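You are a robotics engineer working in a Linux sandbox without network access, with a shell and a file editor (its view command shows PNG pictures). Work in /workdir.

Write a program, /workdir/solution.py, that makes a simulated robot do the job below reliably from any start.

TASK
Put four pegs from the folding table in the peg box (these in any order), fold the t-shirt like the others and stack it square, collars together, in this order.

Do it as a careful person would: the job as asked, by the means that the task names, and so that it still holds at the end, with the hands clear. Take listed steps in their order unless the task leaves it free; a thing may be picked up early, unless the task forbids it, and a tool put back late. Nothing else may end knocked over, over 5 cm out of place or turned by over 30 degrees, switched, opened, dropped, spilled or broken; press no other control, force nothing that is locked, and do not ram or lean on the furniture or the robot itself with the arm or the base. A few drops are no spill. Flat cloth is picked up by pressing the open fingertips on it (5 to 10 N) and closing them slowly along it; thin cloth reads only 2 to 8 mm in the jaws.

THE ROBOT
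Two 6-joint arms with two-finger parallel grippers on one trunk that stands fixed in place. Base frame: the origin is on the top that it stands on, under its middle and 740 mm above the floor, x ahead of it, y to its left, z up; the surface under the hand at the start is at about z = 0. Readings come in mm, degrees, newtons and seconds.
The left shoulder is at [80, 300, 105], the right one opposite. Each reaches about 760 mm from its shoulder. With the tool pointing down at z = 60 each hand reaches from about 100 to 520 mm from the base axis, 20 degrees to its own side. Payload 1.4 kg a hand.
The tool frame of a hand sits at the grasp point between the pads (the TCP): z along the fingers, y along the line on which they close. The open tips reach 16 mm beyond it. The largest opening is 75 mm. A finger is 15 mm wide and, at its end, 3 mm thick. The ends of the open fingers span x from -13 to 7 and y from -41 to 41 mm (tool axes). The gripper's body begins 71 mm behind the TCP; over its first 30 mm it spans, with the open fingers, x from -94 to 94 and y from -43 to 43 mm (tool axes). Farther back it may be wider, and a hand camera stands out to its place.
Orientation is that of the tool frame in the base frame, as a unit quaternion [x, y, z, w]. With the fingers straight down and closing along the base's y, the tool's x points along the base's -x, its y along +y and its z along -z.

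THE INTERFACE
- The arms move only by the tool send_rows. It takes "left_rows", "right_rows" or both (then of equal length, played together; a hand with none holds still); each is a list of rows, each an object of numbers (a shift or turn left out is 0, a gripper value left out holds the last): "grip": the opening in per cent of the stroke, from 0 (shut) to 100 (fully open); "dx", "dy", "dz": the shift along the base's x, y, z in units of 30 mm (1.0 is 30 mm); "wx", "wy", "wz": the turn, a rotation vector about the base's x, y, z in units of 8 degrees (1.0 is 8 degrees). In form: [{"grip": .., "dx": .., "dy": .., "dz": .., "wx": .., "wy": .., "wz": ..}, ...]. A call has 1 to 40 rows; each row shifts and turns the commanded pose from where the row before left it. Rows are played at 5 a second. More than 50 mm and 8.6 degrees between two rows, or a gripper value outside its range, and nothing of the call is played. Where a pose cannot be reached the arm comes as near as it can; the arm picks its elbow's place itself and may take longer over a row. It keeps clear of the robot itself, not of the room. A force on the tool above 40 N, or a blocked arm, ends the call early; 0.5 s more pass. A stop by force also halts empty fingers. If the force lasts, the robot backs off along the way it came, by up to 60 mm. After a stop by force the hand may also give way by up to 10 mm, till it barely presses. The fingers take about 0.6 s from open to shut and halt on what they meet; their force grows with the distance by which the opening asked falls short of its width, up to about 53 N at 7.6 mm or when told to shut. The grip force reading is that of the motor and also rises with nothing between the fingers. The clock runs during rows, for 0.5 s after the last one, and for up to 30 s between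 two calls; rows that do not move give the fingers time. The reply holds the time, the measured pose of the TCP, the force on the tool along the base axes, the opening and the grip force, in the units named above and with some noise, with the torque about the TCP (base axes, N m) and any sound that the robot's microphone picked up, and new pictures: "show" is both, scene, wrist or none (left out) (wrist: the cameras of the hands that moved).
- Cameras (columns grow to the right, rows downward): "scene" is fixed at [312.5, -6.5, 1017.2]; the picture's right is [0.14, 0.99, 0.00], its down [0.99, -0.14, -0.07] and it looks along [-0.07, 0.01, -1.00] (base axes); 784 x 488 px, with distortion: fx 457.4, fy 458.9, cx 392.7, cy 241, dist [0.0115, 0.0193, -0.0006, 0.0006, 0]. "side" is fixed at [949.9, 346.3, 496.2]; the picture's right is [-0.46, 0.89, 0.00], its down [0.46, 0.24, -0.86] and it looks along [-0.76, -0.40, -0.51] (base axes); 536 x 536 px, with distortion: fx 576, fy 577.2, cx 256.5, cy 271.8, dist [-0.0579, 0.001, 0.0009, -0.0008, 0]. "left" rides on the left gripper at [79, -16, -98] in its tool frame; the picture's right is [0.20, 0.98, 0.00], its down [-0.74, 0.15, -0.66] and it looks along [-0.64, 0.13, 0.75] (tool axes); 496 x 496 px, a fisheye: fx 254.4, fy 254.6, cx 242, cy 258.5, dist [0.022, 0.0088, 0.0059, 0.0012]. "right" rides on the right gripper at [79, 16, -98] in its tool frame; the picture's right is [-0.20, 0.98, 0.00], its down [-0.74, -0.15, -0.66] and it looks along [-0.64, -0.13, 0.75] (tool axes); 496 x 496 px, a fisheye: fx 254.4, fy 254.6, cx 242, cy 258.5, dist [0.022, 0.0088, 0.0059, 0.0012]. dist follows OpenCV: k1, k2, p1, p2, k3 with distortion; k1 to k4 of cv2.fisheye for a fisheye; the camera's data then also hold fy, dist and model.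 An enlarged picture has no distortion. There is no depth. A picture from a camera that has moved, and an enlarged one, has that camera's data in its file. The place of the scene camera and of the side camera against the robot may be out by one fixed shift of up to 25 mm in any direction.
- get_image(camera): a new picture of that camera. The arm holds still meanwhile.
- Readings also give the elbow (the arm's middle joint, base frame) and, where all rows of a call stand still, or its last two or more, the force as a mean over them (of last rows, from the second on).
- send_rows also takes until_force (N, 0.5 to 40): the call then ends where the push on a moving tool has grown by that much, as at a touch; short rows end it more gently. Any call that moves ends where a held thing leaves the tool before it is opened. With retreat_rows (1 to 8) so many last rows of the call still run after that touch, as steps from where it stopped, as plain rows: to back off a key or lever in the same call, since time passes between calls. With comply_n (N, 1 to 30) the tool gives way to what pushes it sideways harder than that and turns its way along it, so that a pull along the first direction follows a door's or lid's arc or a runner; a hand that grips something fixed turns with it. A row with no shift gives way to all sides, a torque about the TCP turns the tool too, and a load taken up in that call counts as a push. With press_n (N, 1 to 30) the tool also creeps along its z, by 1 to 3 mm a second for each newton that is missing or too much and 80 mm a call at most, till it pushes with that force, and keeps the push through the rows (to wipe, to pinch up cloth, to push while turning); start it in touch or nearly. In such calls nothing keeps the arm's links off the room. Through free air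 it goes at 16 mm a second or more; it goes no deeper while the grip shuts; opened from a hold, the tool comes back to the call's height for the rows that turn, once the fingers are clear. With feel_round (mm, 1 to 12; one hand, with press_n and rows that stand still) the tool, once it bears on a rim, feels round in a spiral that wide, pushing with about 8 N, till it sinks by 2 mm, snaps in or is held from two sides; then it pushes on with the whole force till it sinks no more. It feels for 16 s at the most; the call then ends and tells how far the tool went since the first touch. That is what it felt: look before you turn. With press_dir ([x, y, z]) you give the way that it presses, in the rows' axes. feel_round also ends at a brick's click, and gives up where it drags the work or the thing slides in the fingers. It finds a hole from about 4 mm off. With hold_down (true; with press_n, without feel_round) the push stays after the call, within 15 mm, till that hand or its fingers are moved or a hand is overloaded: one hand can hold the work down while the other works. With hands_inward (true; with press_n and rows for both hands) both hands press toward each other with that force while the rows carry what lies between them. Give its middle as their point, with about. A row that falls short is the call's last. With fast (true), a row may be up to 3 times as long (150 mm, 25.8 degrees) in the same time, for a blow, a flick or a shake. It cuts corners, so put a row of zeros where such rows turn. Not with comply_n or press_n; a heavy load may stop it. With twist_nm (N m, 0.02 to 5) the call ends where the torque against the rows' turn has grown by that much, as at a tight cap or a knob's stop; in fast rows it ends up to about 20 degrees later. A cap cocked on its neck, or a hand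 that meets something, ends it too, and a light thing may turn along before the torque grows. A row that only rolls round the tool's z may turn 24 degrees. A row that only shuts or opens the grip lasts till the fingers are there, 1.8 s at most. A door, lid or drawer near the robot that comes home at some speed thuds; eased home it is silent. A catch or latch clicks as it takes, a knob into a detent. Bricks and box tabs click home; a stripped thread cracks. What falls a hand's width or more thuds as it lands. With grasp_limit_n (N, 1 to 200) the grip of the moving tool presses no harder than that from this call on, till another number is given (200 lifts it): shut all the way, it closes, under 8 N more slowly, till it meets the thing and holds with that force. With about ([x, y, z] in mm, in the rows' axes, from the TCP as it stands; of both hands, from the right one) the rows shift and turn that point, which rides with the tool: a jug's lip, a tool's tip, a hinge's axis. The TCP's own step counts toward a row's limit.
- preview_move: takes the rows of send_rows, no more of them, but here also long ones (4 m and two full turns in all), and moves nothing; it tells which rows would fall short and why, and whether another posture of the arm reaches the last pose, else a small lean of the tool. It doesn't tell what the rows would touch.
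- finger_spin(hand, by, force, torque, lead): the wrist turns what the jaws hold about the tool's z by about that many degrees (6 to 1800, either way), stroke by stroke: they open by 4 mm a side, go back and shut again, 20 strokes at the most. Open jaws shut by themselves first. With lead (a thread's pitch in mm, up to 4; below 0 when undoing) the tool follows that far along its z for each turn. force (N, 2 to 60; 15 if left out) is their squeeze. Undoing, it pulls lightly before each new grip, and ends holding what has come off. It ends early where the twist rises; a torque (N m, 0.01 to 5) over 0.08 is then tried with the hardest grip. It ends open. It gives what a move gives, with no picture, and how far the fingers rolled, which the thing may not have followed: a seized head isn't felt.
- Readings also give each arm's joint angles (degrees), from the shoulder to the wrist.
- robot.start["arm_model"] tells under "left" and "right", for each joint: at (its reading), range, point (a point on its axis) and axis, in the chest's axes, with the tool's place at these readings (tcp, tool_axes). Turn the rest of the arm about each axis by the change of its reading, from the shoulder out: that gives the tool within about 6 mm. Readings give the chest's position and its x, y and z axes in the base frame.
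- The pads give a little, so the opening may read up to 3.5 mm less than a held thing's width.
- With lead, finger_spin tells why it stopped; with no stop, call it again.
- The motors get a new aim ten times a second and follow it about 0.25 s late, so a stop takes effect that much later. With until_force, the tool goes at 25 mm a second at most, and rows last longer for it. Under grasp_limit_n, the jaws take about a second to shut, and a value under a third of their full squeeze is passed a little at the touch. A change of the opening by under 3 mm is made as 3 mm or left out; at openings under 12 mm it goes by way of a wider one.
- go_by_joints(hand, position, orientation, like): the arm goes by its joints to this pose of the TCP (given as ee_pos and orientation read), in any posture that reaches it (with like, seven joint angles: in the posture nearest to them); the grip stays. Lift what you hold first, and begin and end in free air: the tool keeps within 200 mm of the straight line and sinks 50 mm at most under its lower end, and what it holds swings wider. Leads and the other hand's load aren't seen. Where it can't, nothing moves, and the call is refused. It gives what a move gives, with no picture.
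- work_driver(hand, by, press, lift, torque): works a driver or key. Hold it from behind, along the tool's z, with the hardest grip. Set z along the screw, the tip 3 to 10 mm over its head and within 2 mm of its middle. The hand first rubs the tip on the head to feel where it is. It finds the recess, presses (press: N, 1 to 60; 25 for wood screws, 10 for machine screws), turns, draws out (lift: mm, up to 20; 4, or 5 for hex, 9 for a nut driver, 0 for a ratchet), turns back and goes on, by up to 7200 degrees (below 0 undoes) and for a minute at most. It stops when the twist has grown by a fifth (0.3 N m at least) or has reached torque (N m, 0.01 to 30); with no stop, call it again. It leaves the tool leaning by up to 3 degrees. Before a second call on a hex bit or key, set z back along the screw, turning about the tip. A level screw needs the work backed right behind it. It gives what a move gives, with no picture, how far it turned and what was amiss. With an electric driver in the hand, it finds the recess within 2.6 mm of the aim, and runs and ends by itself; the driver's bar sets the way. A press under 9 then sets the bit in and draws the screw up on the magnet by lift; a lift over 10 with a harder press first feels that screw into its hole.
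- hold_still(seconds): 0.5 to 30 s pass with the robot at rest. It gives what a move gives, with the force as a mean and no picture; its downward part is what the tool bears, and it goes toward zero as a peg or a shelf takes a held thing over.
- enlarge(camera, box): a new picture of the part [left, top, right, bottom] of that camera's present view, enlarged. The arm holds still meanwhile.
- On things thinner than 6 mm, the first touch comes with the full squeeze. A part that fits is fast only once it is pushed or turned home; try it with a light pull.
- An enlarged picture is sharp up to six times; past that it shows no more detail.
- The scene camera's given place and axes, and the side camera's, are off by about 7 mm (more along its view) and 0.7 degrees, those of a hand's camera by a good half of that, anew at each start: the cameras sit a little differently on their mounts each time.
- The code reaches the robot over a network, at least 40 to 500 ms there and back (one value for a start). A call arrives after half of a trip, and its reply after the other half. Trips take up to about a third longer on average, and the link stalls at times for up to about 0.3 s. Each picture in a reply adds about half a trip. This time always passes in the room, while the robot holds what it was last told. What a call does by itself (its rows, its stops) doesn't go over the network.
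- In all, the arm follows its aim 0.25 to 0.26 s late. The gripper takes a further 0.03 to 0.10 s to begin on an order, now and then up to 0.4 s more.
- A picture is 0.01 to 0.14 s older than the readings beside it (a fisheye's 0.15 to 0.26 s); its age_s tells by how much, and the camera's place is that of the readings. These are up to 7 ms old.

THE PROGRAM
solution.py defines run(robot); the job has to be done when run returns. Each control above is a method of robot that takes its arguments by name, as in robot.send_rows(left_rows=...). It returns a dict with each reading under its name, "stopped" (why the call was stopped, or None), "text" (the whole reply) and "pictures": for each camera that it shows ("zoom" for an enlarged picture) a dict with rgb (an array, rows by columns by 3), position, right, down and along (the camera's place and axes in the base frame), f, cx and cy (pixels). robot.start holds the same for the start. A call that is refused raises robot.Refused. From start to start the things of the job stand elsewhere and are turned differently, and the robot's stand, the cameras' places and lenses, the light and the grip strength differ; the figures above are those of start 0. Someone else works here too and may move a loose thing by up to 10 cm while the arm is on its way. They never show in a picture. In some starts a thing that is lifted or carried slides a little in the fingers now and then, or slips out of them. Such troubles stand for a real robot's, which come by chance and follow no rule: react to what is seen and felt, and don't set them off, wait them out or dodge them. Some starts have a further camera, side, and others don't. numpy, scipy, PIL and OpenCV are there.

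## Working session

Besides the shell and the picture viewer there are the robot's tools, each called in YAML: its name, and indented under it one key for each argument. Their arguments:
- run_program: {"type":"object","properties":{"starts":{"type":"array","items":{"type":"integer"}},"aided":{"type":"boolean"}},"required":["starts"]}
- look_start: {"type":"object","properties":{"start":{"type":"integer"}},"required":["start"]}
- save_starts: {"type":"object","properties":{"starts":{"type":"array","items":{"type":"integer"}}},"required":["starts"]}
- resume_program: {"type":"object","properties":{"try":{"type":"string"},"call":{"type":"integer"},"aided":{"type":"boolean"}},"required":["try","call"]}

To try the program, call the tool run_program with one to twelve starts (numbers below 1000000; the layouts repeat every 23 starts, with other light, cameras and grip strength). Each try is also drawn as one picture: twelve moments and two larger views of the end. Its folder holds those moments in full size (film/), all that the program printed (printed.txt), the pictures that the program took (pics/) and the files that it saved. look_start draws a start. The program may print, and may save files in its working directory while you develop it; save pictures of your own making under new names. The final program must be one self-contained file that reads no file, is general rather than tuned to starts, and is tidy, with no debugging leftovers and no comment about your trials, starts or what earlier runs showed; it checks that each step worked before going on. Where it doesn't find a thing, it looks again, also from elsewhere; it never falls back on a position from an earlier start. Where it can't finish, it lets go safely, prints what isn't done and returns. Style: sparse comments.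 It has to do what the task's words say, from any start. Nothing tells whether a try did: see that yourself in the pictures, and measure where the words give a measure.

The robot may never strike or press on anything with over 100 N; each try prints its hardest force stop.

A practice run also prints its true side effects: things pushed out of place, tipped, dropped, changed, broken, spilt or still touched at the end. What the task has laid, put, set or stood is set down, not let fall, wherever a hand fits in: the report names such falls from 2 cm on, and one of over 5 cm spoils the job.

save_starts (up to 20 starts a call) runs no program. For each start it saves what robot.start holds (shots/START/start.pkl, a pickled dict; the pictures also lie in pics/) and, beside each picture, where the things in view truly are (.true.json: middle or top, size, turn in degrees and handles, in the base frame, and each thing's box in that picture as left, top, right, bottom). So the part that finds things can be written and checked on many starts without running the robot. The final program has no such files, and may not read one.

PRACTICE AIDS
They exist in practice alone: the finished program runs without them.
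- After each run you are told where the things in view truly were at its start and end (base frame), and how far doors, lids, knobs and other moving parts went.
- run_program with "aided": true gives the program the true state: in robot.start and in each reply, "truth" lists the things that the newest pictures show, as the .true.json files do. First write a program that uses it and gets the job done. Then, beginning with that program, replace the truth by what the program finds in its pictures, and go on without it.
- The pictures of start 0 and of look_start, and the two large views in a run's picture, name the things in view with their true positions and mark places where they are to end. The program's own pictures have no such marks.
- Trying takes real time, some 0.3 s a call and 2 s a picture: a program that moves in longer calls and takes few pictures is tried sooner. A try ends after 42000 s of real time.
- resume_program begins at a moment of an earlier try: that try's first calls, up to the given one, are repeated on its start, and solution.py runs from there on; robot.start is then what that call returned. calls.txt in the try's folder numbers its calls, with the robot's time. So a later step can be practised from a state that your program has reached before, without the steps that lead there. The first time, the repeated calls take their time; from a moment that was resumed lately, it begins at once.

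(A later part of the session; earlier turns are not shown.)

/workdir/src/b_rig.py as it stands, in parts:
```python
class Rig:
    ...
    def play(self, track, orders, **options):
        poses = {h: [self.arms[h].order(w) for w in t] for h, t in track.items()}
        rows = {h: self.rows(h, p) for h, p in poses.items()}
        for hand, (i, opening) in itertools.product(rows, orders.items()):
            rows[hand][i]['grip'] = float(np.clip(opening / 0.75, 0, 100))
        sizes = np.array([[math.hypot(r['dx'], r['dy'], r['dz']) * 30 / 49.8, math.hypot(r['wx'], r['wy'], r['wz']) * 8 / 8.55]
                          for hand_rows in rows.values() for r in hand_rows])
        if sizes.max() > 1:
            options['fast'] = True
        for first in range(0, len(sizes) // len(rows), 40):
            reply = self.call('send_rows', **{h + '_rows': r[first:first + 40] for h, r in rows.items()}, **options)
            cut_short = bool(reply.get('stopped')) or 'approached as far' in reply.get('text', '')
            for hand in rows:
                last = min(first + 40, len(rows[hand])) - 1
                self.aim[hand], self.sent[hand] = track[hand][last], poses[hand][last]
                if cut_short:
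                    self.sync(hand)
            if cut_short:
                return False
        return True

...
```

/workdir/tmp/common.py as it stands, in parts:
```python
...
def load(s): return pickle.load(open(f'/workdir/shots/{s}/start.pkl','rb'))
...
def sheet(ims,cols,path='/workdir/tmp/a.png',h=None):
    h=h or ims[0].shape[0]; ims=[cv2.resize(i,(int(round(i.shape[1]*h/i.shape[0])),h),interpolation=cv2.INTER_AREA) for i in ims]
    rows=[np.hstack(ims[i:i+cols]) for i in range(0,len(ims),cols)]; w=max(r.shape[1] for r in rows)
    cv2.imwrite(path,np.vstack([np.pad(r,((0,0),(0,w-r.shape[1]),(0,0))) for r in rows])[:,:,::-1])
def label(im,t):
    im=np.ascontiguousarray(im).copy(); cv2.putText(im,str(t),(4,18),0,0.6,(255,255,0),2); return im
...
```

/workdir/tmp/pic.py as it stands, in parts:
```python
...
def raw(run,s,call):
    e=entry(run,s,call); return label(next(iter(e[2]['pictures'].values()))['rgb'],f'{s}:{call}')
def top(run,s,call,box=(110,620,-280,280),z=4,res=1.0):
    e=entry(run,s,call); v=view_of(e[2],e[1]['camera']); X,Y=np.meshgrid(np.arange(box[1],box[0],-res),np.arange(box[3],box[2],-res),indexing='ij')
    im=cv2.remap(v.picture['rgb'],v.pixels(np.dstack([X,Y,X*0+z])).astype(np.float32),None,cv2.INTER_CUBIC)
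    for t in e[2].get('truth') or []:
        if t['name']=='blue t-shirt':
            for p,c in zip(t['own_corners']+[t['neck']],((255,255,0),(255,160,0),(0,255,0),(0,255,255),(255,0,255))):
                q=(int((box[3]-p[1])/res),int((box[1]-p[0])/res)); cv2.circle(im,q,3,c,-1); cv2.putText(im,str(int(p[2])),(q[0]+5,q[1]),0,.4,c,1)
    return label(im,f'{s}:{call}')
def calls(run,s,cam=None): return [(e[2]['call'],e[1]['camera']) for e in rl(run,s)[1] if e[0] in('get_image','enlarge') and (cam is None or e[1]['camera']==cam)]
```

```bash
cd /workdir && cat src/c_view.py; cat tmp/seq.py tmp/common.py tmp/pic.py tmp/lib.py; ls runs | wc -l; ls runs | tail -14
```

```text
CELL = 2.0
ORIGIN = np.array([-80.0, -660.0])
GRID = np.stack(np.meshgrid(np.arange(ORIGIN[0], 900, CELL), np.arange(ORIGIN[1], 660, CELL), indexing='ij'), -1)


def place_of(cells):
    return ORIGIN + CELL * np.asarray(cells, float)


def cell_of(points):
    return (np.asarray(points, float)[..., :2] - ORIGIN) / CELL


def disc(radius):
    return cv2.getStructuringElement(cv2.MORPH_ELLIPSE, (2 * int(round(radius / CELL)) + 1,) * 2)


def grown(mask, radius):
    change = cv2.dilate if radius > 0 else cv2.erode
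    return change(mask.astype(np.uint8), disc(abs(radius))) > 0


def filled(polygon):
    mask = np.zeros(GRID.shape[:2], np.uint8)
    return cv2.fillPoly(mask, [np.round(cell_of(polygon)[:, ::-1] * 16).astype(np.int32)], 1, shift=4) > 0


def rectangle(centre, yaw, length, width):
    return centre + np.array([[1, 1], [-1, 1], [-1, -1], [1, -1]]) * (length / 2, width / 2) @ [way(yaw), way(yaw + 90)]


def largest(mask, weight=None):
    labels, count = ndimage.label(mask)
    if count == 0:
        return mask
    return labels == 1 + np.argmax(ndimage.sum(mask if weight is None else weight, labels, range(1, count + 1)))


def sample(image, points):
    return ndimage.map_coordinates(image.astype(np.float32), np.moveaxis(cell_of(points), -1, 0), order=1)


def on_table(place, rays):
    return place[:2] - rays[:, :2] * place[2] / rays[:, 2:]


class View:
    """A picture with its camera's pose."""

    def __init__(self, picture, place=None, axes=None, clear=None):
        self.picture = picture
        self.place = np.array(picture['position'], float) if place is None else place
        self.axes = np.stack([picture['right'], picture['down'], picture['along']], 1) if axes is None else axes
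        self.clear = np.ones(picture['rgb'].shape[:2], np.uint8) if clear is None else clear

    def moved(self, change):
        return View(self.picture, self.place + change[:3], rotation(change[3:]) @ self.axes, self.clear)

    def on_arm(self, arm, p, R):
        """The view as it truly lies when the tool reads as (p, R)."""
        q, S = arm.true_pose(p, R)
        place = q + S @ (R.T @ (self.place - p) + arm.errors[9:12])
        return View(self.picture, place, S @ rotation(arm.errors[12:15]) @ R.T @ self.axes, self.clear)

    def hide_gripper(self, p, R, opening):
        cam = self.picture
        v, u = np.indices(self.clear.shape)
        a, b = (u - cam['cx']) / cam['f'], (v - cam['cy']) / cam['f']
        r = np.hypot(a, b) + 1e-6
        angle = r / (1 + cam.get('dist', [0])[0] * r * r)
        rays = np.stack([a / r * np.sin(angle), b / r * np.sin(angle), np.cos(angle)], -1) @ (R.T @ self.axes).T
        eye = R.T @ (self.place - p)
        hidden = r > 1.1
        for x in (14, -16):
            hit = eye + rays * ((x - eye[0]) / np.minimum(rays[..., :1], -1e-3))
            side, z = np.abs(hit[..., 1]) - opening / 2, hit[..., 2]
            hidden |= (z < 24) & (side > -7) & (side < 16 - 0.45 * z) | (z < -45)
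        self.clear = (~hidden).astype(np.uint8)

    def pixels(self, points):
        cam = self.picture
        x, y, z = np.moveaxis((points - self.place) @ self.axes, -1, 0)
        k = cam.get('dist')
        if cam.get('model') == 'fisheye':
            r = np.hypot(x, y) + 1e-9
            t = np.arctan2(r, z)
            gain = t * np.polyval([*k[::-1], 1], t * t) / r
            a, b = x * gain, y * gain
        else:
            a, b = x / np.maximum(z, 1), y / np.maximum(z, 1)
            if k is not None:
                r2 = np.minimum(a * a + b * b, 2)
                gain = np.polyval([k[4], k[1], k[0], 1], r2)
                a, b = (a * gain + 2 * k[2] * a * b + k[3] * (r2 + 2 * a * a),
                        b * gain + 2 * k[3] * a * b + k[2] * (r2 + 2 * b * b))
        return np.stack([cam['f'] * a + cam['cx'], cam.get('fy', cam['f']) * b + cam['cy']], -1)

    def plan(self, z=0.0):
        """The picture laid onto the level z, and where it shows something."""
        uv = self.pixels(np.dstack([GRID, np.full(GRID.shape[:2], z)])).astype(np.float32)
        rgb = cv2.remap(self.picture['rgb'].astype(np.float32), uv, None, cv2.INTER_LINEAR, borderMode=cv2.BORDER_REPLICATE)
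        seen = cv2.remap(self.clear, uv, None, cv2.INTER_NEAREST) > 0
        return rgb + 4, seen & (self.slant() < 2.6)

    def slant(self):
        return np.hypot(*np.moveaxis(GRID - self.place[:2], -1, 0)) / self.place[2]

    def grain(self, slant=9.0):
        """The fine pattern of the bare table top."""
        rgb, seen = self.plan()
        r, g, b = cv2.split(cv2.GaussianBlur(rgb, (0, 0), 1))
        wood = grown(seen & (r > 1.1 * g) & (r < 2 * g) & (g > 1.03 * b) & (g < 2.6 * b) & (self.slant() < slant), -6)
        level = np.log(rgb.sum(2) + 10)
        fine = cv2.GaussianBlur(level, (0, 0), 0.9) - cv2.GaussianBlur(level, (0, 0), 3)
        scale = 3 * np.median(np.abs(fine[wood])) if wood.any() else 1.0
        return (np.tanh(fine / scale) * wood).astype(np.float32), wood


def slopes(image):
    both = cv2.GaussianBlur(np.dstack([cv2.Sobel(image, -1, 1, 0), cv2.Sobel(image, -1, 0, 1)]), (0, 0), 0.8)
    return (both / (both.std((0, 1)) + 1e-6)).astype(np.float32)


def rough_match(view, reference, known):
    """The shift, rise and turn of a wrist view that best lays its grain on the reference."""
    grain, wood = view.grain(1.0)
    if (wood & known).sum() < 2000:
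        return None
    middle, half, search = np.argwhere(wood & known).mean(0), 75, 36
    target = slopes(cv2.getRectSubPix(reference, (2 * (half + search),) * 2, tuple(middle[::-1])))
    tries = []
    for yaw, scale in itertools.product(np.arange(-7.5, 8, 1.5), np.arange(0.88, 1.13, 0.03)):
        warp = cv2.getRotationMatrix2D(tuple(middle[::-1]), yaw, scale)
        warp[:, 2] += half - 0.5 - middle[::-1]
        score = cv2.matchTemplate(target, slopes(cv2.warpAffine(grain, warp, (2 * half,) * 2)), cv2.TM_CCORR)
        tries.append((score.max(), yaw, scale, *np.unravel_index(score.argmax(), score.shape)))
    _, yaw, scale, i, j = max(tries)
    place = at(place_of(middle + (i - search, j - search)), 0) + scale * rot_z(yaw) @ (view.place - at(place_of(middle), 0))
    return np.r_[place - view.place, 0, 0, yaw]


def patch_matches(view, reference, known, search, slant):
    """Rays of the view, the table points they match, weights across the grain, and the patches tried."""
    grain, wood = view.grain(slant)
    n, edge = 16, 16 + search
    share = cv2.blur((wood & known).astype(np.float32), (2 * n, 2 * n))
    cells = edge + 12 * np.argwhere(share[edge:-edge:12, edge:-edge:12] > 0.7)
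    found = []
    for r, c in cells:
        score = cv2.matchTemplate(reference[r - edge:r + edge, c - edge:c + edge], grain[r - n:r + n, c - n:c + n],
                                  cv2.TM_CCOEFF_NORMED).astype(float)
        i, j = np.unravel_index(score.argmax(), score.shape)
        if score[i, j] < 0.45 or not 0 < min(i, j) <= max(i, j) < 2 * search:
            continue
        s = score[i - 1:i + 2, j - 1:j + 2]
        mixed = (s[0, 2] + s[2, 0] - s[0, 0] - s[2, 2]) / 4
        curve = np.array([[2 * s[1, 1] - s[0, 1] - s[2, 1], mixed], [mixed, 2 * s[1, 1] - s[1, 0] - s[1, 2]]])
        if np.linalg.det(curve) > 1e-6:
            step = np.linalg.solve(curve, [s[2, 1] - s[0, 1], s[1, 2] - s[1, 0]]) / 2
            if np.abs(step).max() < 1.5:
                found.append((at(place_of((r, c)), 0), place_of((r + i - search, c + j - search) + step),
                              np.linalg.cholesky(curve / np.trace(curve)).T))
    if len(found) < 10:
        return None
    points, targets, weights = map(np.array, zip(*found))
    return (points - view.place) @ view.axes, targets, weights, len(cells)


def mismatch(view, rays, targets, weights):
    return np.einsum('nij,nj->ni', weights, on_table(view.place, rays @ view.axes.T) - targets).ravel()


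def match_grain(view, reference, known):
    """Matches between a wrist view and the scene camera's plan of the table, or None where unsure."""
    change = rough_match(view, reference, known)
    if change is None:
        return None
    for search, slant, spread in ((5, 0.8, 2.0), (5, 1.1, 1.5), (4, 1.4, 1.0), (3, 1.6, 0.5)):
        found = patch_matches(view.moved(change), reference, known, search, slant)
        if found is None:
            return None
        change = optimize.least_squares(lambda x: np.r_[mismatch(view.moved(x), *found[:3]), x[:3] / 60, x[3:] / 8],
                                        change, loss='cauchy', f_scale=spread).x
    close = np.abs(mismatch(view.moved(change), *found[:3])).reshape(-1, 2).max(1) < 0.8
    return [part[close] for part in found[:3]] if close.sum() > max(25, 0.55 * found[3]) else None


def adjust(scene, shots, arms, homes):
    """Fits the arms' errors to (hand, reading, view, matches) shots; returns the scene camera's error."""
    spread = np.r_[[15.0] * 3, [0.6] * 3, np.tile([1.5] * 6 + [0.5] * 3 + [2.5] * 3 + [0.3] * 3 + [25] * 3, 2)]
    usual = np.zeros(42)
    usual[[12, 30]] = 0.8

    def residuals(x):
        arms['left'].errors, arms['right'].errors = x[6:24], x[24:]
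        true_scene, parts = scene.moved(x[:6]), [(x - usual) / spread]
        parts += [(arms[hand].true_pose(p, R)[0] - p) / 2 for hand, (p, R) in homes.items()]
        for hand, reading, view, (rays, targets, weights) in shots:
            sights = (np.c_[targets, np.zeros(len(targets))] - scene.place) @ scene.axes @ true_scene.axes.T
            error = mismatch(view.on_arm(arms[hand], *reading), rays, on_table(true_scene.place, sights), weights)
            parts.append(6 * np.arcsinh(error / 2) / math.sqrt(len(error)))
        return np.concatenate(parts)

    best = optimize.least_squares(residuals, usual, x_scale=spread, max_nfev=30).x
    residuals(best)
    return best[:6]
from lib import *
from v2 import view_of
def shots(run,s,box=(60,660,-340,340),h=230,kinds=('enlarge',)):
    st,L=runlog(run,s); out=[]; last=None; pins=[]
    for name,kw,r in L:
        if name in kinds:
            cam=kw['camera']
            im=np.ascontiguousarray(np.clip(view_of(r,cam).plan(4)[0],0,255).astype(np.uint8))
            T=[t for t in r.get('truth') or [] if t['name']=='blue t-shirt']
            if T:
                for p,c in zip(T[0]['own_corners']+[T[0]['neck']],((255,255,0),(255,160,0),(0,255,0),(0,255,255),(255,0,255))): dot(im,p[:2],c,3)
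            out.append([im,r['call']]); 
        if name=='note' and kw[0]=='pinch' and out:
            for w in kw[1].values(): draw(out[-1][0],np.array([w[:2]-17*way(w[3]+90),w[:2]+17*way(w[3]+90)]),(255,0,0))
    return [label(show(im,*box),f'{s}:{n}') for im,n in out]
if __name__=='__main__':
    ims=[]
    for s in sys.argv[2].split(','): ims+=shots(sys.argv[1],int(s))
    sheet(ims,8,h=215)
import pickle,cv2,numpy as np,json
def load(s): return pickle.load(open(f'/workdir/shots/{s}/start.pkl','rb'))
def truth(s,c='scene'): return json.load(open(f'/workdir/shots/{s}/pics/000_{c}.true.json'))['things']
def project(cam,P):
    P=np.asarray(P,float); d=P-np.asarray(cam['position'])
    x=d@np.asarray(cam['right']); y=d@np.asarray(cam['down']); z=d@np.asarray(cam['along'])
    k=cam.get('dist'); fy=cam.get('fy',cam['f'])
    if cam.get('model')=='fisheye':
        r=np.hypot(x,y)+1e-9; t=np.arctan2(r,z); t2=t*t
        s=t*(1+t2*(k[0]+t2*(k[1]+t2*(k[2]+t2*k[3]))))/r; a=x*s; b=y*s
    else:
        z=np.maximum(z,1e-3); a=x/z; b=y/z
        if k is not None:
            r2=np.minimum(a*a+b*b,2); g=1+r2*(k[0]+r2*(k[1]+r2*k[4]))
            a,b=a*g+2*k[2]*a*b+k[3]*(r2+2*a*a), b*g+k[2]*(r2+2*b*b)+2*k[3]*a*b
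    return np.stack([cam['f']*a+cam['cx'],fy*b+cam['cy']],-1)
def top(cam,z=0,x0=-100,x1=1000,y0=-700,y1=700,res=2.):
    xs=np.arange(x1,x0,-res); ys=np.arange(y1,y0,-res)
    X,Y=np.meshgrid(xs,ys,indexing='ij'); uv=project(cam,np.stack([X,Y,np.full_like(X,z)],-1)).astype(np.float32)
    return cv2.remap(cam['rgb'],uv[...,0],uv[...,1],cv2.INTER_LINEAR)
def runlog(run,s): return pickle.load(open(f'/workdir/runs/{run}_start{s}/log.pkl','rb'))
def sheet(ims,cols,path='/workdir/tmp/a.png',h=None):
    h=h or ims[0].shape[0]; ims=[cv2.resize(i,(int(round(i.shape[1]*h/i.shape[0])),h),interpolation=cv2.INTER_AREA) for i in ims]
    rows=[np.hstack(ims[i:i+cols]) for i in range(0,len(ims),cols)]; w=max(r.shape[1] for r in rows)
    cv2.imwrite(path,np.vstack([np.pad(r,((0,0),(0,w-r.shape[1]),(0,0))) for r in rows])[:,:,::-1])
def label(im,t):
    im=np.ascontiguousarray(im).copy(); cv2.putText(im,str(t),(4,18),0,0.6,(255,255,0),2); return im
import os
for _f in ('a','b'):
    if os.path.exists(f'/workdir/tmp/{_f}.png'): os.remove(f'/workdir/tmp/{_f}.png')
from lib import *
from v2 import view_of
import functools
@functools.lru_cache(4)
def rl(run,s): return runlog(run,s)
def entry(run,s,call): return next(e for e in rl(run,s)[1] if e[0]!='note' and e[2].get('call')==call)
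def raw(run,s,call):
    e=entry(run,s,call); return label(next(iter(e[2]['pictures'].values()))['rgb'],f'{s}:{call}')
def top(run,s,call,box=(110,620,-280,280),z=4,res=1.0):
    e=entry(run,s,call); v=view_of(e[2],e[1]['camera']); X,Y=np.meshgrid(np.arange(box[1],box[0],-res),np.arange(box[3],box[2],-res),indexing='ij')
    im=cv2.remap(v.picture['rgb'],v.pixels(np.dstack([X,Y,X*0+z])).astype(np.float32),None,cv2.INTER_CUBIC)
    for t in e[2].get('truth') or []:
        if t['name']=='blue t-shirt':
            for p,c in zip(t['own_corners']+[t['neck']],((255,255,0),(255,160,0),(0,255,0),(0,255,255),(255,0,255))):
                q=(int((box[3]-p[1])/res),int((box[1]-p[0])/res)); cv2.circle(im,q,3,c,-1); cv2.putText(im,str(int(p[2])),(q[0]+5,q[1]),0,.4,c,1)
    return label(im,f'{s}:{call}')
def calls(run,s,cam=None): return [(e[2]['call'],e[1]['camera']) for e in rl(run,s)[1] if e[0] in('get_image','enlarge') and (cam is None or e[1]['camera']==cam)]
import sys,glob; sys.path.insert(0,'/workdir/tmp')
from common import *
import time
for f in sorted(glob.glob('/workdir/src/[a-j]_*.py')): exec(compile(open(f).read(),f,'exec'))
def show(a,x0=-80,x1=900,y0=-660,y1=660):
    a=np.asarray(a)
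    if a.dtype==bool: a=a*255.
    if a.ndim==2: a=np.dstack([a]*3)
    i0,j0=cell_of((x0,y0)).astype(int); i1,j1=cell_of((x1,y1)).astype(int)
    return np.ascontiguousarray(np.clip(a[i0:i1,j0:j1],0,255).astype(np.uint8)[::-1,::-1])
def draw(im,pts,col=(255,0,0),closed=True):
    cv2.polylines(im,[np.round(cell_of(pts)[:,::-1]*16).astype(np.int32)],closed,col,1,cv2.LINE_8,4)
def dot(im,p,col=(255,0,0),r=3): cv2.circle(im,tuple(np.round(cell_of(p)[::-1]).astype(int).tolist()),r,col,-1)
def tmask(lim): return ((GRID>lim[0])&(GRID<lim[1])).all(-1)
65
008_start7
008_start8
009_start0
009_start1
009_start11
009_start12
009_start18
009_start19
009_start2
009_start20
009_start4
009_start5
009_start7
009_start8
```

```bash
cd /workdir/tmp && python3 seq.py 009 0,2,5,12,18 && cp a.png s1.png && python3 seq.py 009 1,7,20,4,8,11,19 && cp a.png s2.png
```

```text
(no output)
```

View /workdir/tmp/s1.png

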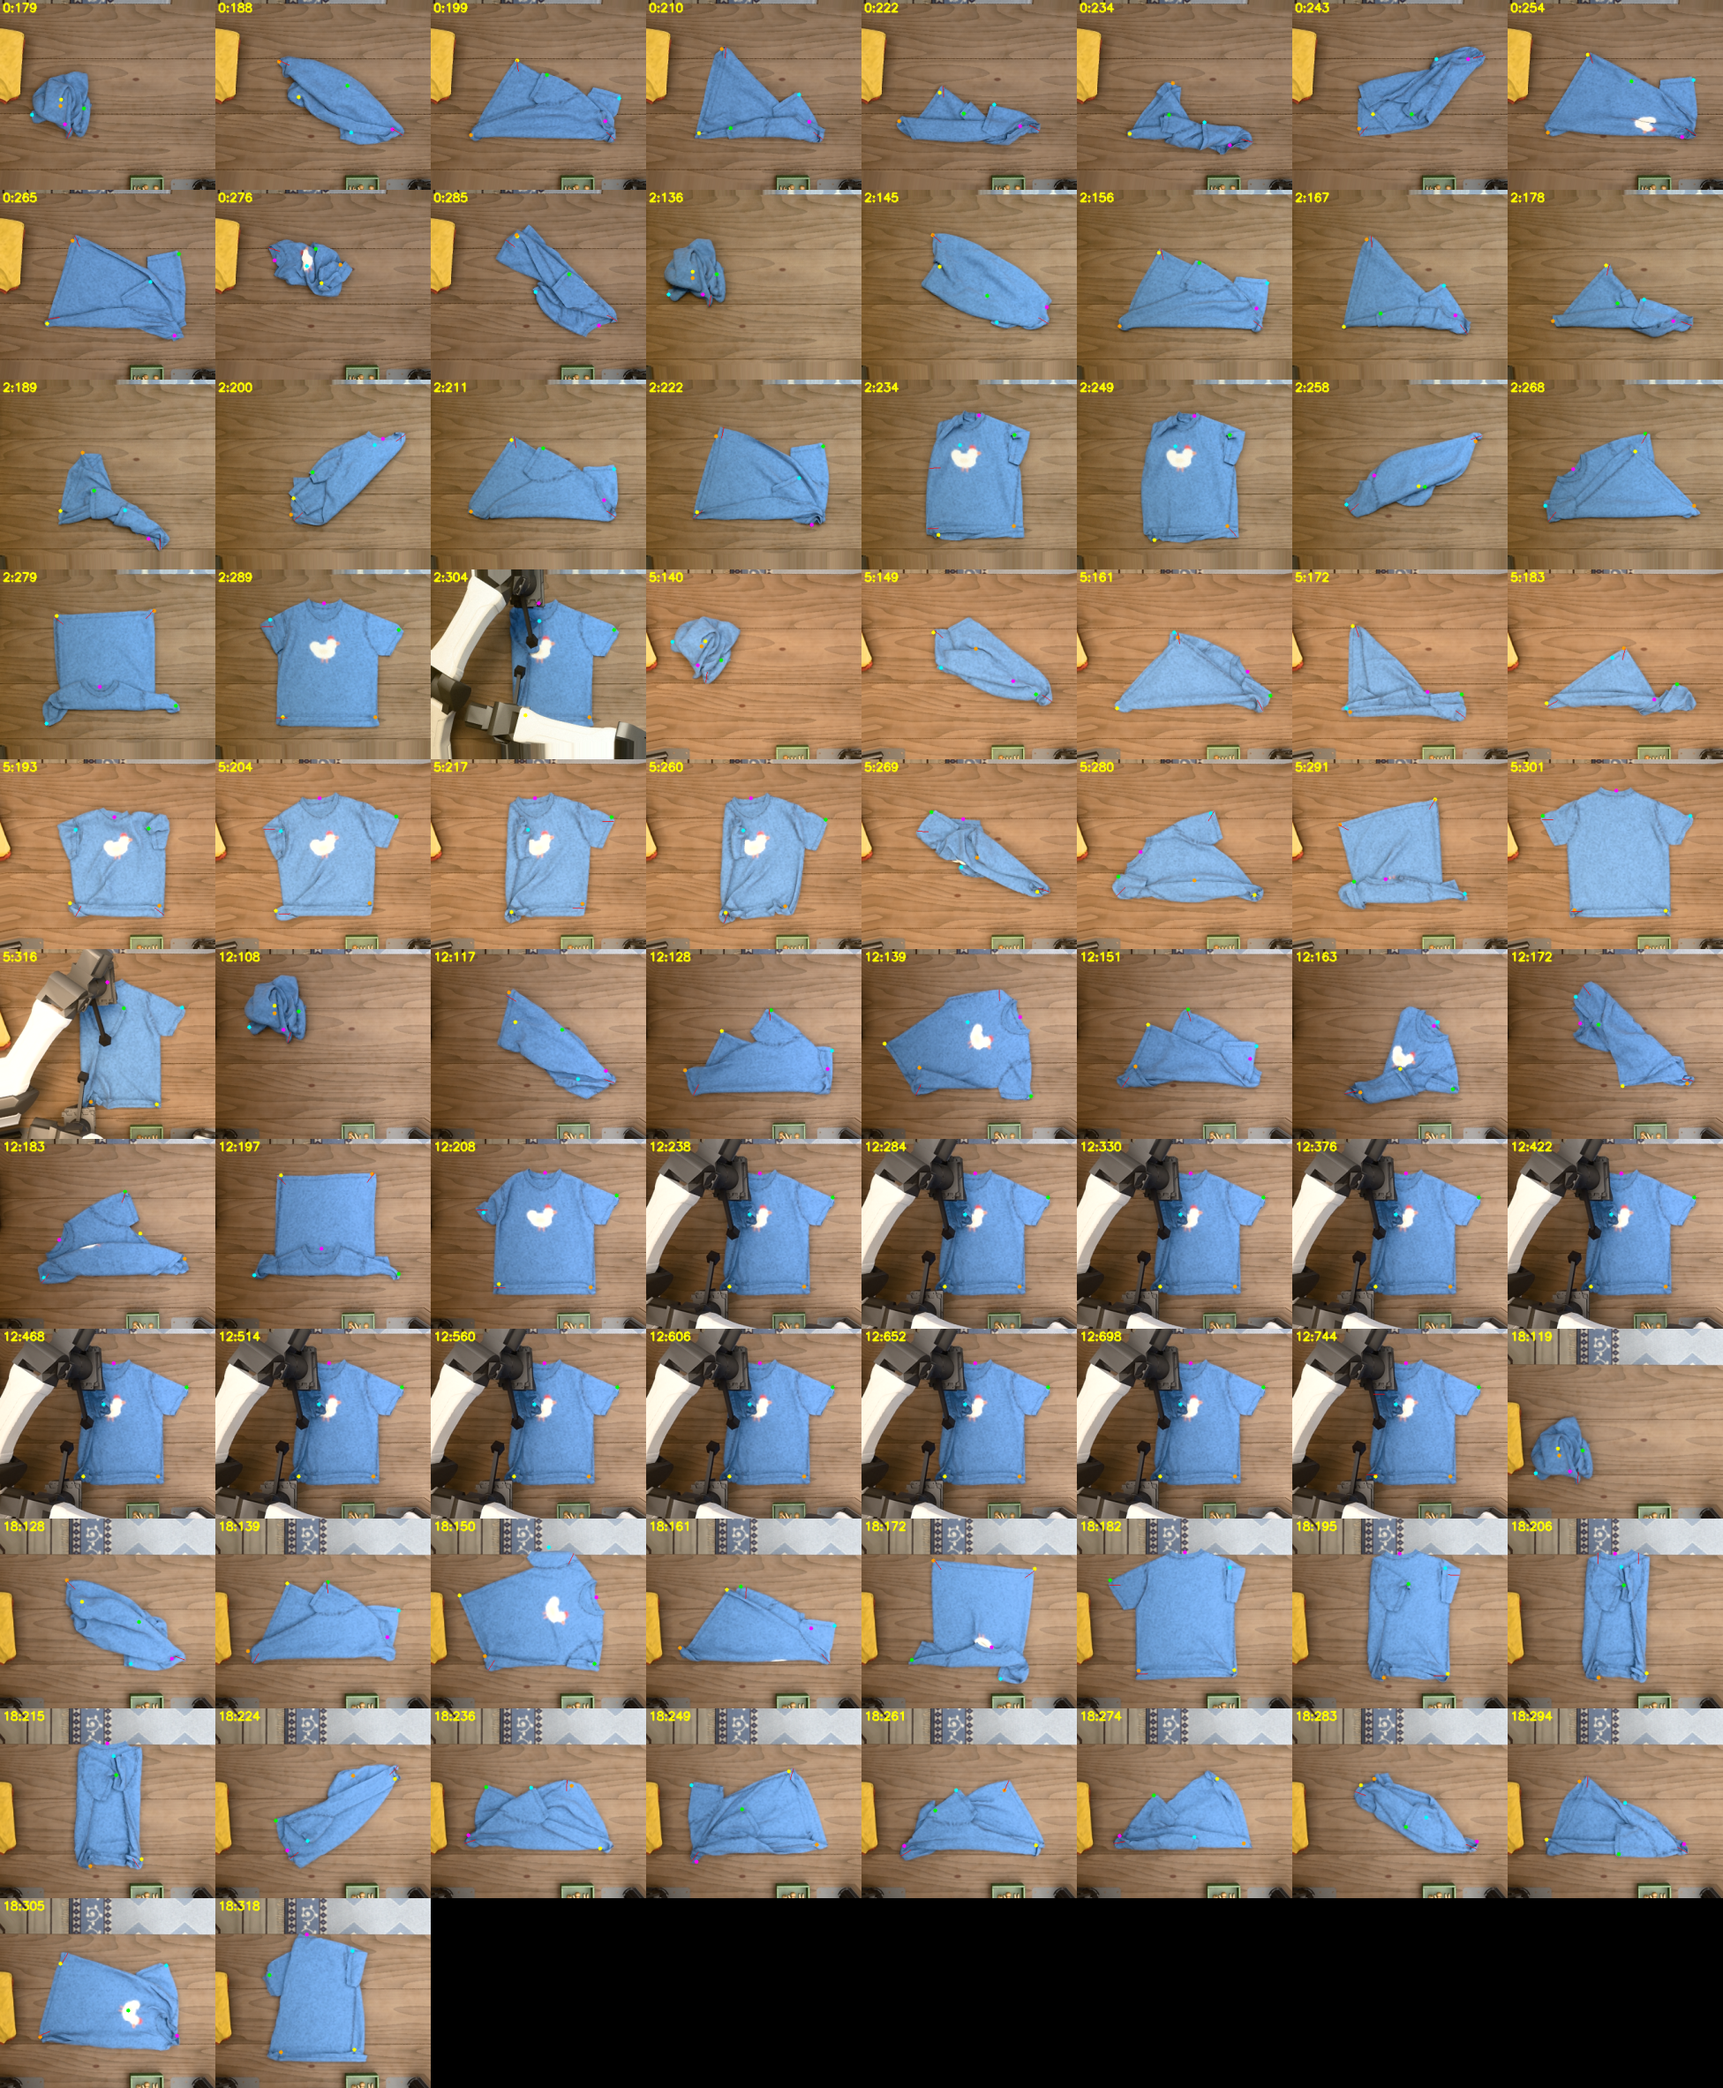

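View /workdir/tmp/s2.png

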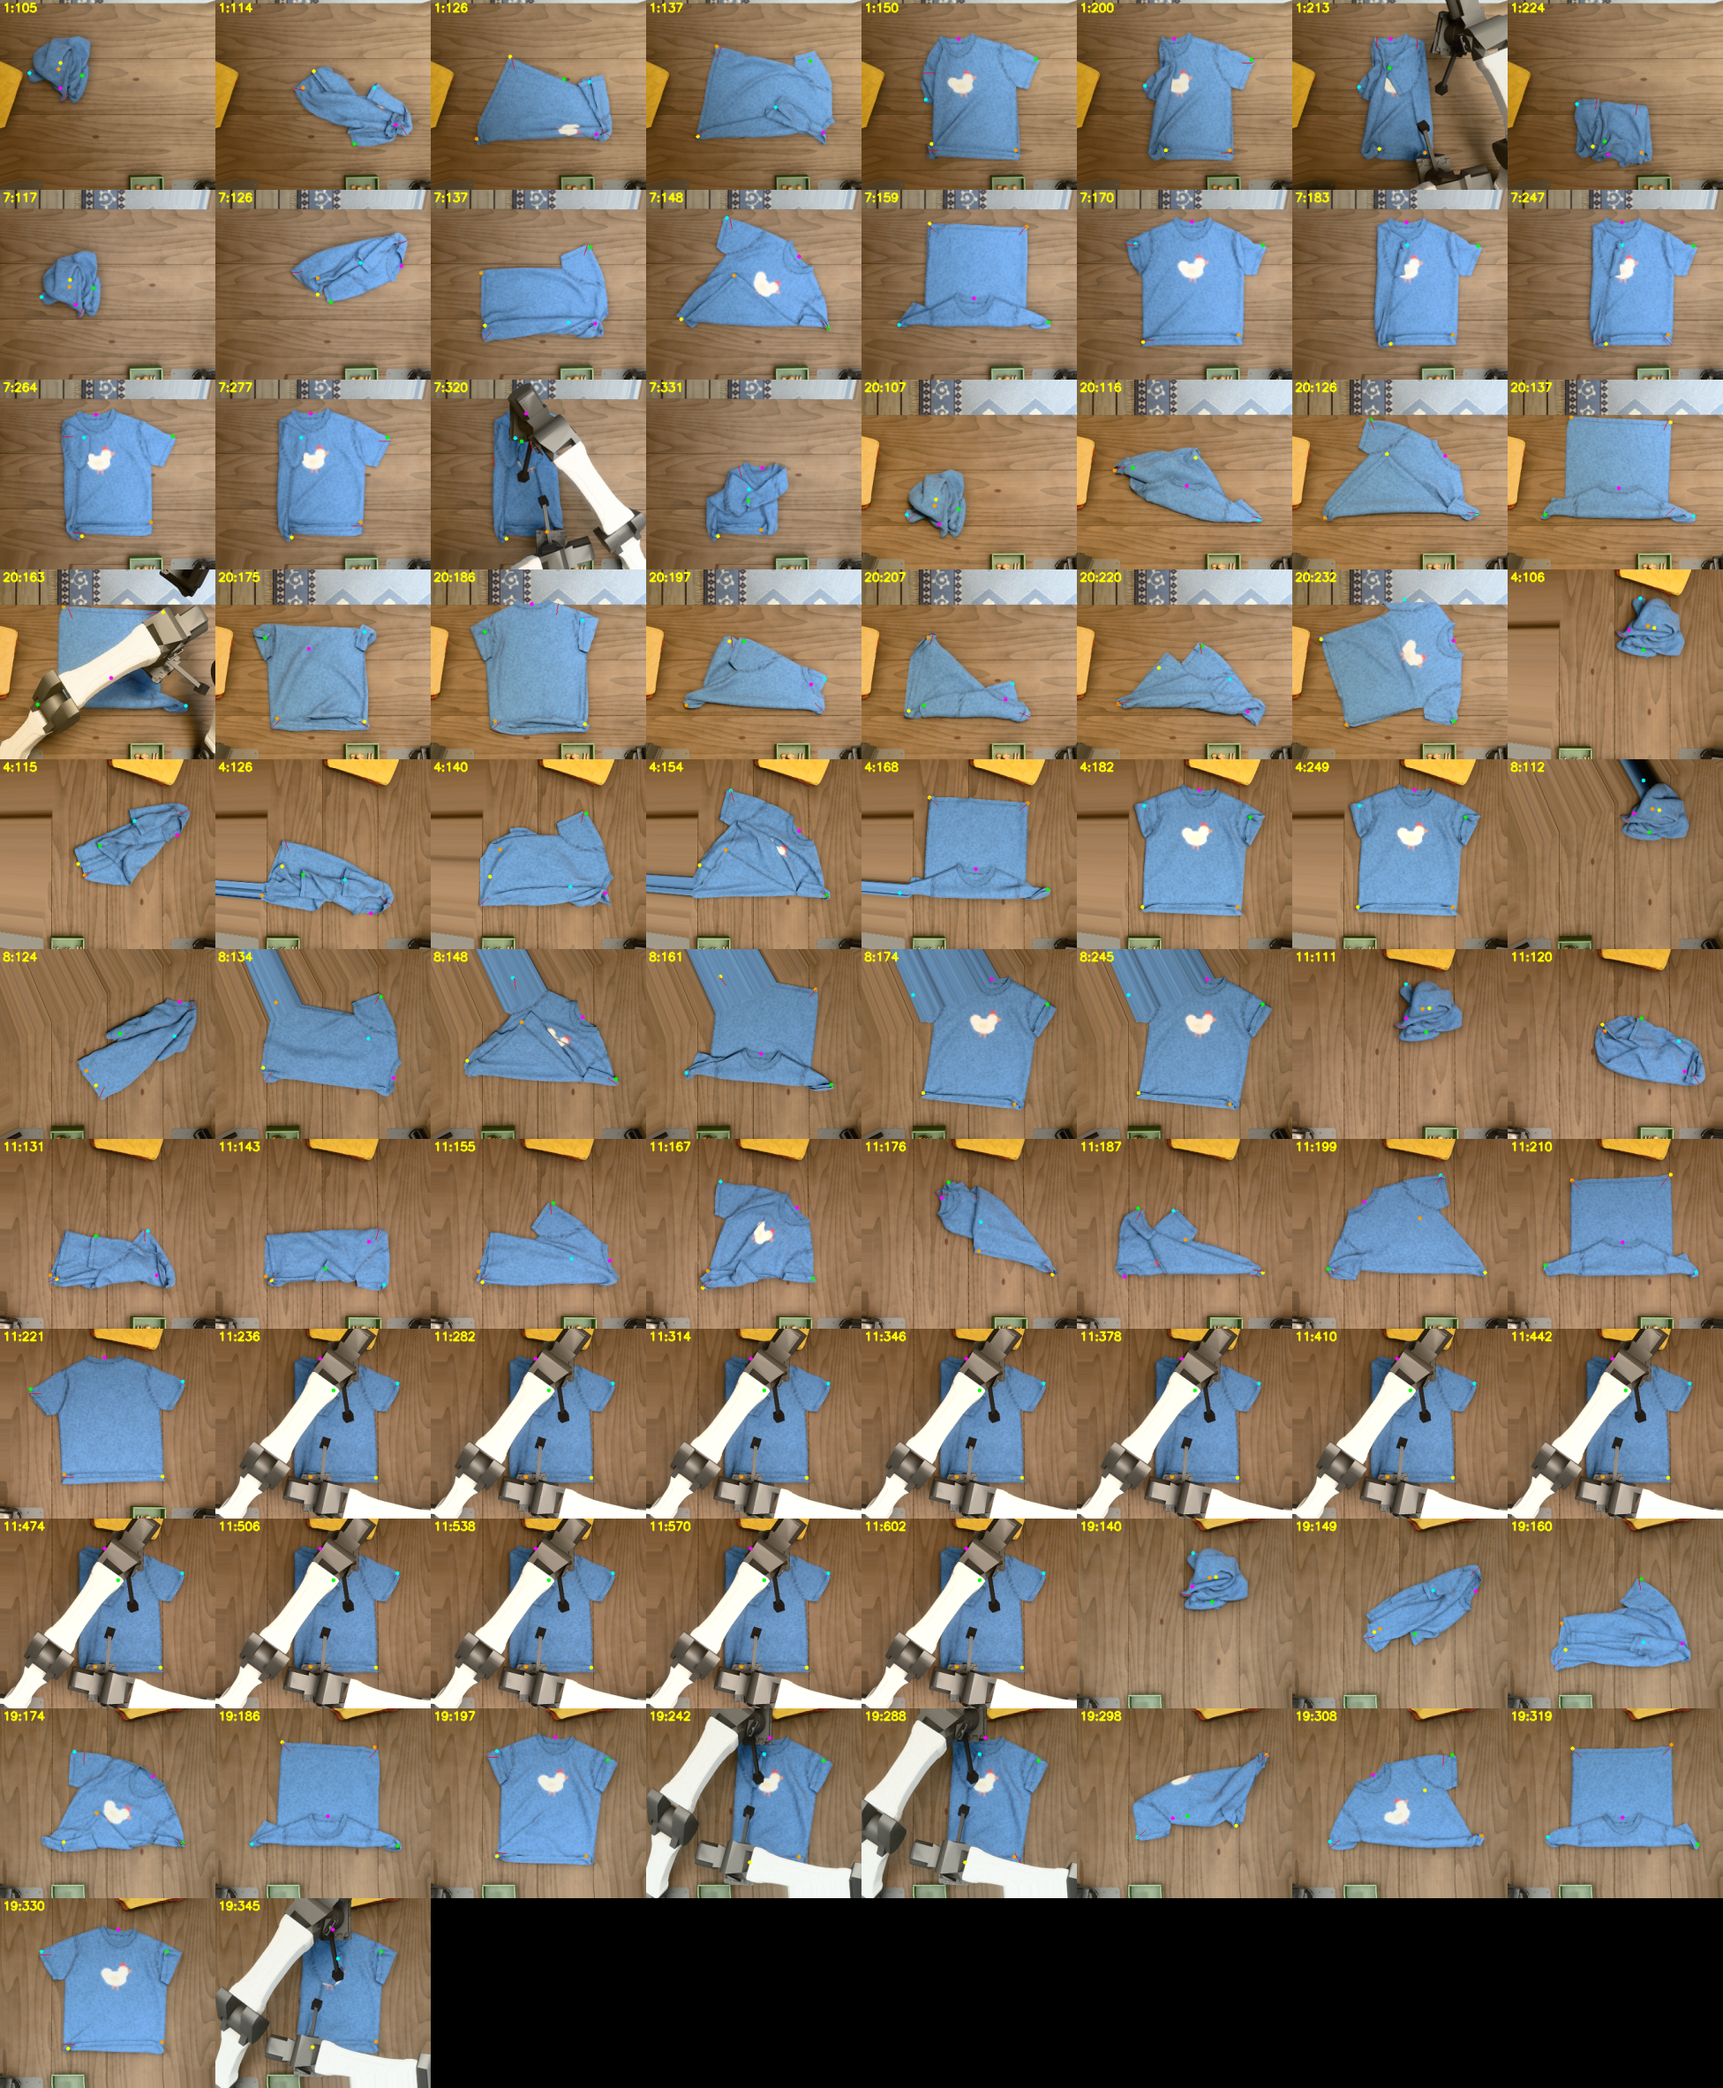

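```bash
cd /workdir/tmp && cat > q.py <<'E'
from pic import *
print(calls('009',18)[-22:])
ims=[top('009',18,c,box=(120,620,-260,260)) for c in (182,195,206)]+[top('009',7,c,box=(120,620,-260,260)) for c in (170,183)]+[top('009',5,301,box=(120,620,-260,260))]
sheet(ims,3)
E
python3 q.py; grep -n -A14 '#182 ' ../runs/009_start18/log.txt | cut -c1-260
```

```text
[(150, 'scene'), (161, 'scene'), (172, 'scene'), (182, 'scene'), (184, 'left'), (195, 'scene'), (206, 'scene'), (208, 'right'), (215, 'scene'), (224, 'scene'), (236, 'scene'), (249, 'scene'), (261, 'scene'), (274, 'scene'), (283, 'scene'), (294, 'scene'), (305, 'scene'), (318, 'scene'), (320, 'left'), (366, 'right'), (372, 'right'), (374, 'scene')]
310:  #182 t=None +1s enlarge scene  1.25 times; it has an f, cx and cy of its own
311-  # shirt [[180, -158, 12], [178, 145, 8], [463, 234, 1], [504, -145, 14]] [552.0, -2.0, 2.0] 0.88
312-mask
313-hem [2.96, [157.0, -7.0], 2.55, 314.31]
314-open 7.02 1.55 [154.5, -7.5] 1.6
315-  #183 t=351.0 +7s send_rows 16 l[529, -7, 166] w0.0 F[0, 0, 0]
316-  #184 t=None +2s get_image left 
317-  # shirt [[180, -158, 12], [178, 145, 8], [463, 234, 1], [504, -145, 14]] [552.0, -2.0, 2.0] 0.88
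318-TRUTH open 184 [['blue t-shi', [360.0, -1.0, 4.0], None, None]]
319-  #185 t=None +1s preview_move   left hand would fall short: row 5, 9, 10, 11, 12 (row 5: the arm would meet the other arm; short by 39.0 mm and 5.0 degrees; another posture of the arm reaches the last p right hand would fall short: row 4, 5 (row 4: the ar
320-  #186 t=None +1s preview_move   every row is in reach
321-  #187 t=None +1s preview_move   right hand would fall short: row 4, 5, 6 (row 4: the arm would meet the other arm; short by 99.0 mm and 7.0 degrees; no clear posture reaches the last pose from here; it 
322-  #188 t=None +1s preview_move   every row is in reach
323-pinch {'left': [447.7, 219.5, 16.0, 1.6, 0.0, 0.0], 'right': [168.5, 133.5, 16.0, 181.6, 0.0, -0.0]}
324-  #189 t=357.4 +8s send_rows 18 l[451, 227, 86] w35.0 F[1, 0, 1] r[169, 134, 79] w35.4 F[-2, -10, -4]
```

View /workdir/tmp/a.png

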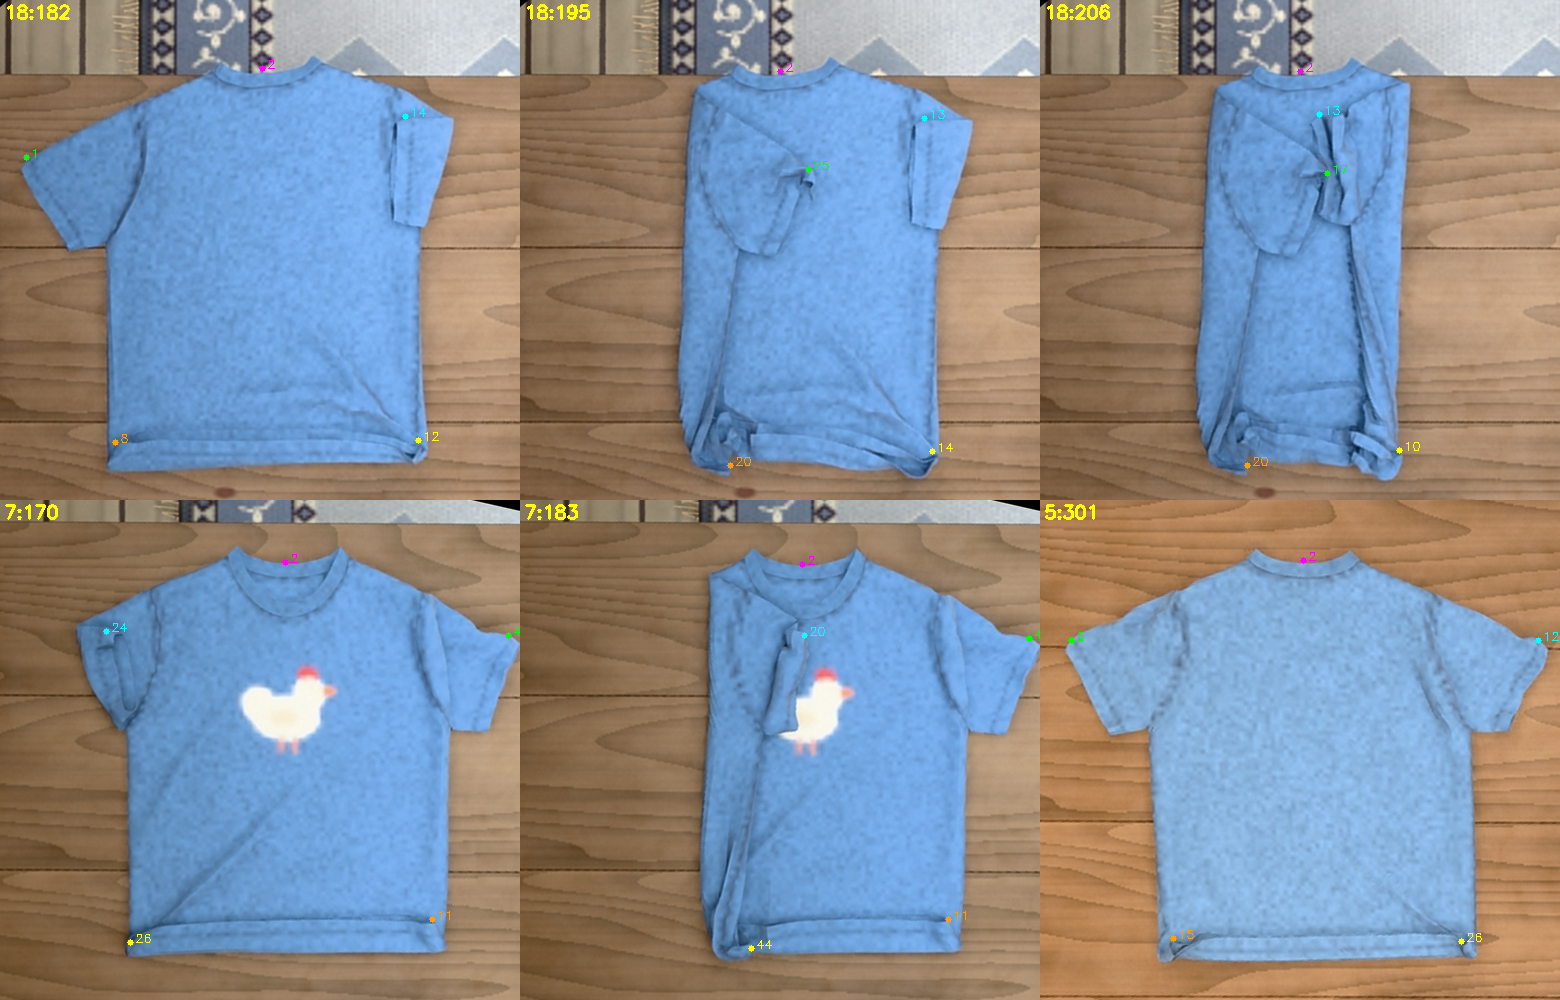

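```bash
cd /workdir/tmp && cat > q.py <<'E'
from lib import *
import re,collections
C=collections.Counter(); ex={}
for d in sorted(glob.glob('/workdir/runs/00[6-9]_start*/log.pkl')):
    st,L=pickle.load(open(d,'rb'))
    for n,kw,r in L:
        if n=='preview_move':
            for m in re.finditer(r'\(row \d+: ([^;)]*)',r['text']):
                k=(len(kw),re.sub(r'[\d.]+','N',m.group(1))); C[k]+=1; ex[k]=r['text']
            if 'fall short' not in r['text']: C[(len(kw),'ok')]+=1
        if n=='send_rows' and ('approached' in r['text'] or r.get('stopped')):
            k=('send',str(r.get('stopped'))[:30]); C[k]+=1; ex[k]='\n'.join(l for l in r['text'].split('\n') if not l.startswith(('left_','right_','chest')))
for k,v in C.most_common(): print(v,k)
for k in list(ex)[:7]: print(k,ex[k][:600],'\n')
E
python3 q.py
```

```text
Traceback (most recent call last):
  File "/workdir/tmp/q.py", line 5, in <module>
    st,L=pickle.load(open(d,'rb'))
         ~~~~~~~~~~~^^^^^^^^^^^^^^
EOFError: Ran out of input
```

```bash
cd /workdir/tmp && cat > q2.py <<'E'
from pic import *
ims=[raw('009',11,236),raw('009',7,320),raw('009',1,213)]
ims.append(label(load(0)['pictures']['side']['rgb'],'side0'))
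sheet(ims,2,path='/workdir/tmp/b.png',h=620)
E
sleep 20; python3 q2.py
```

```text
(no output)
```

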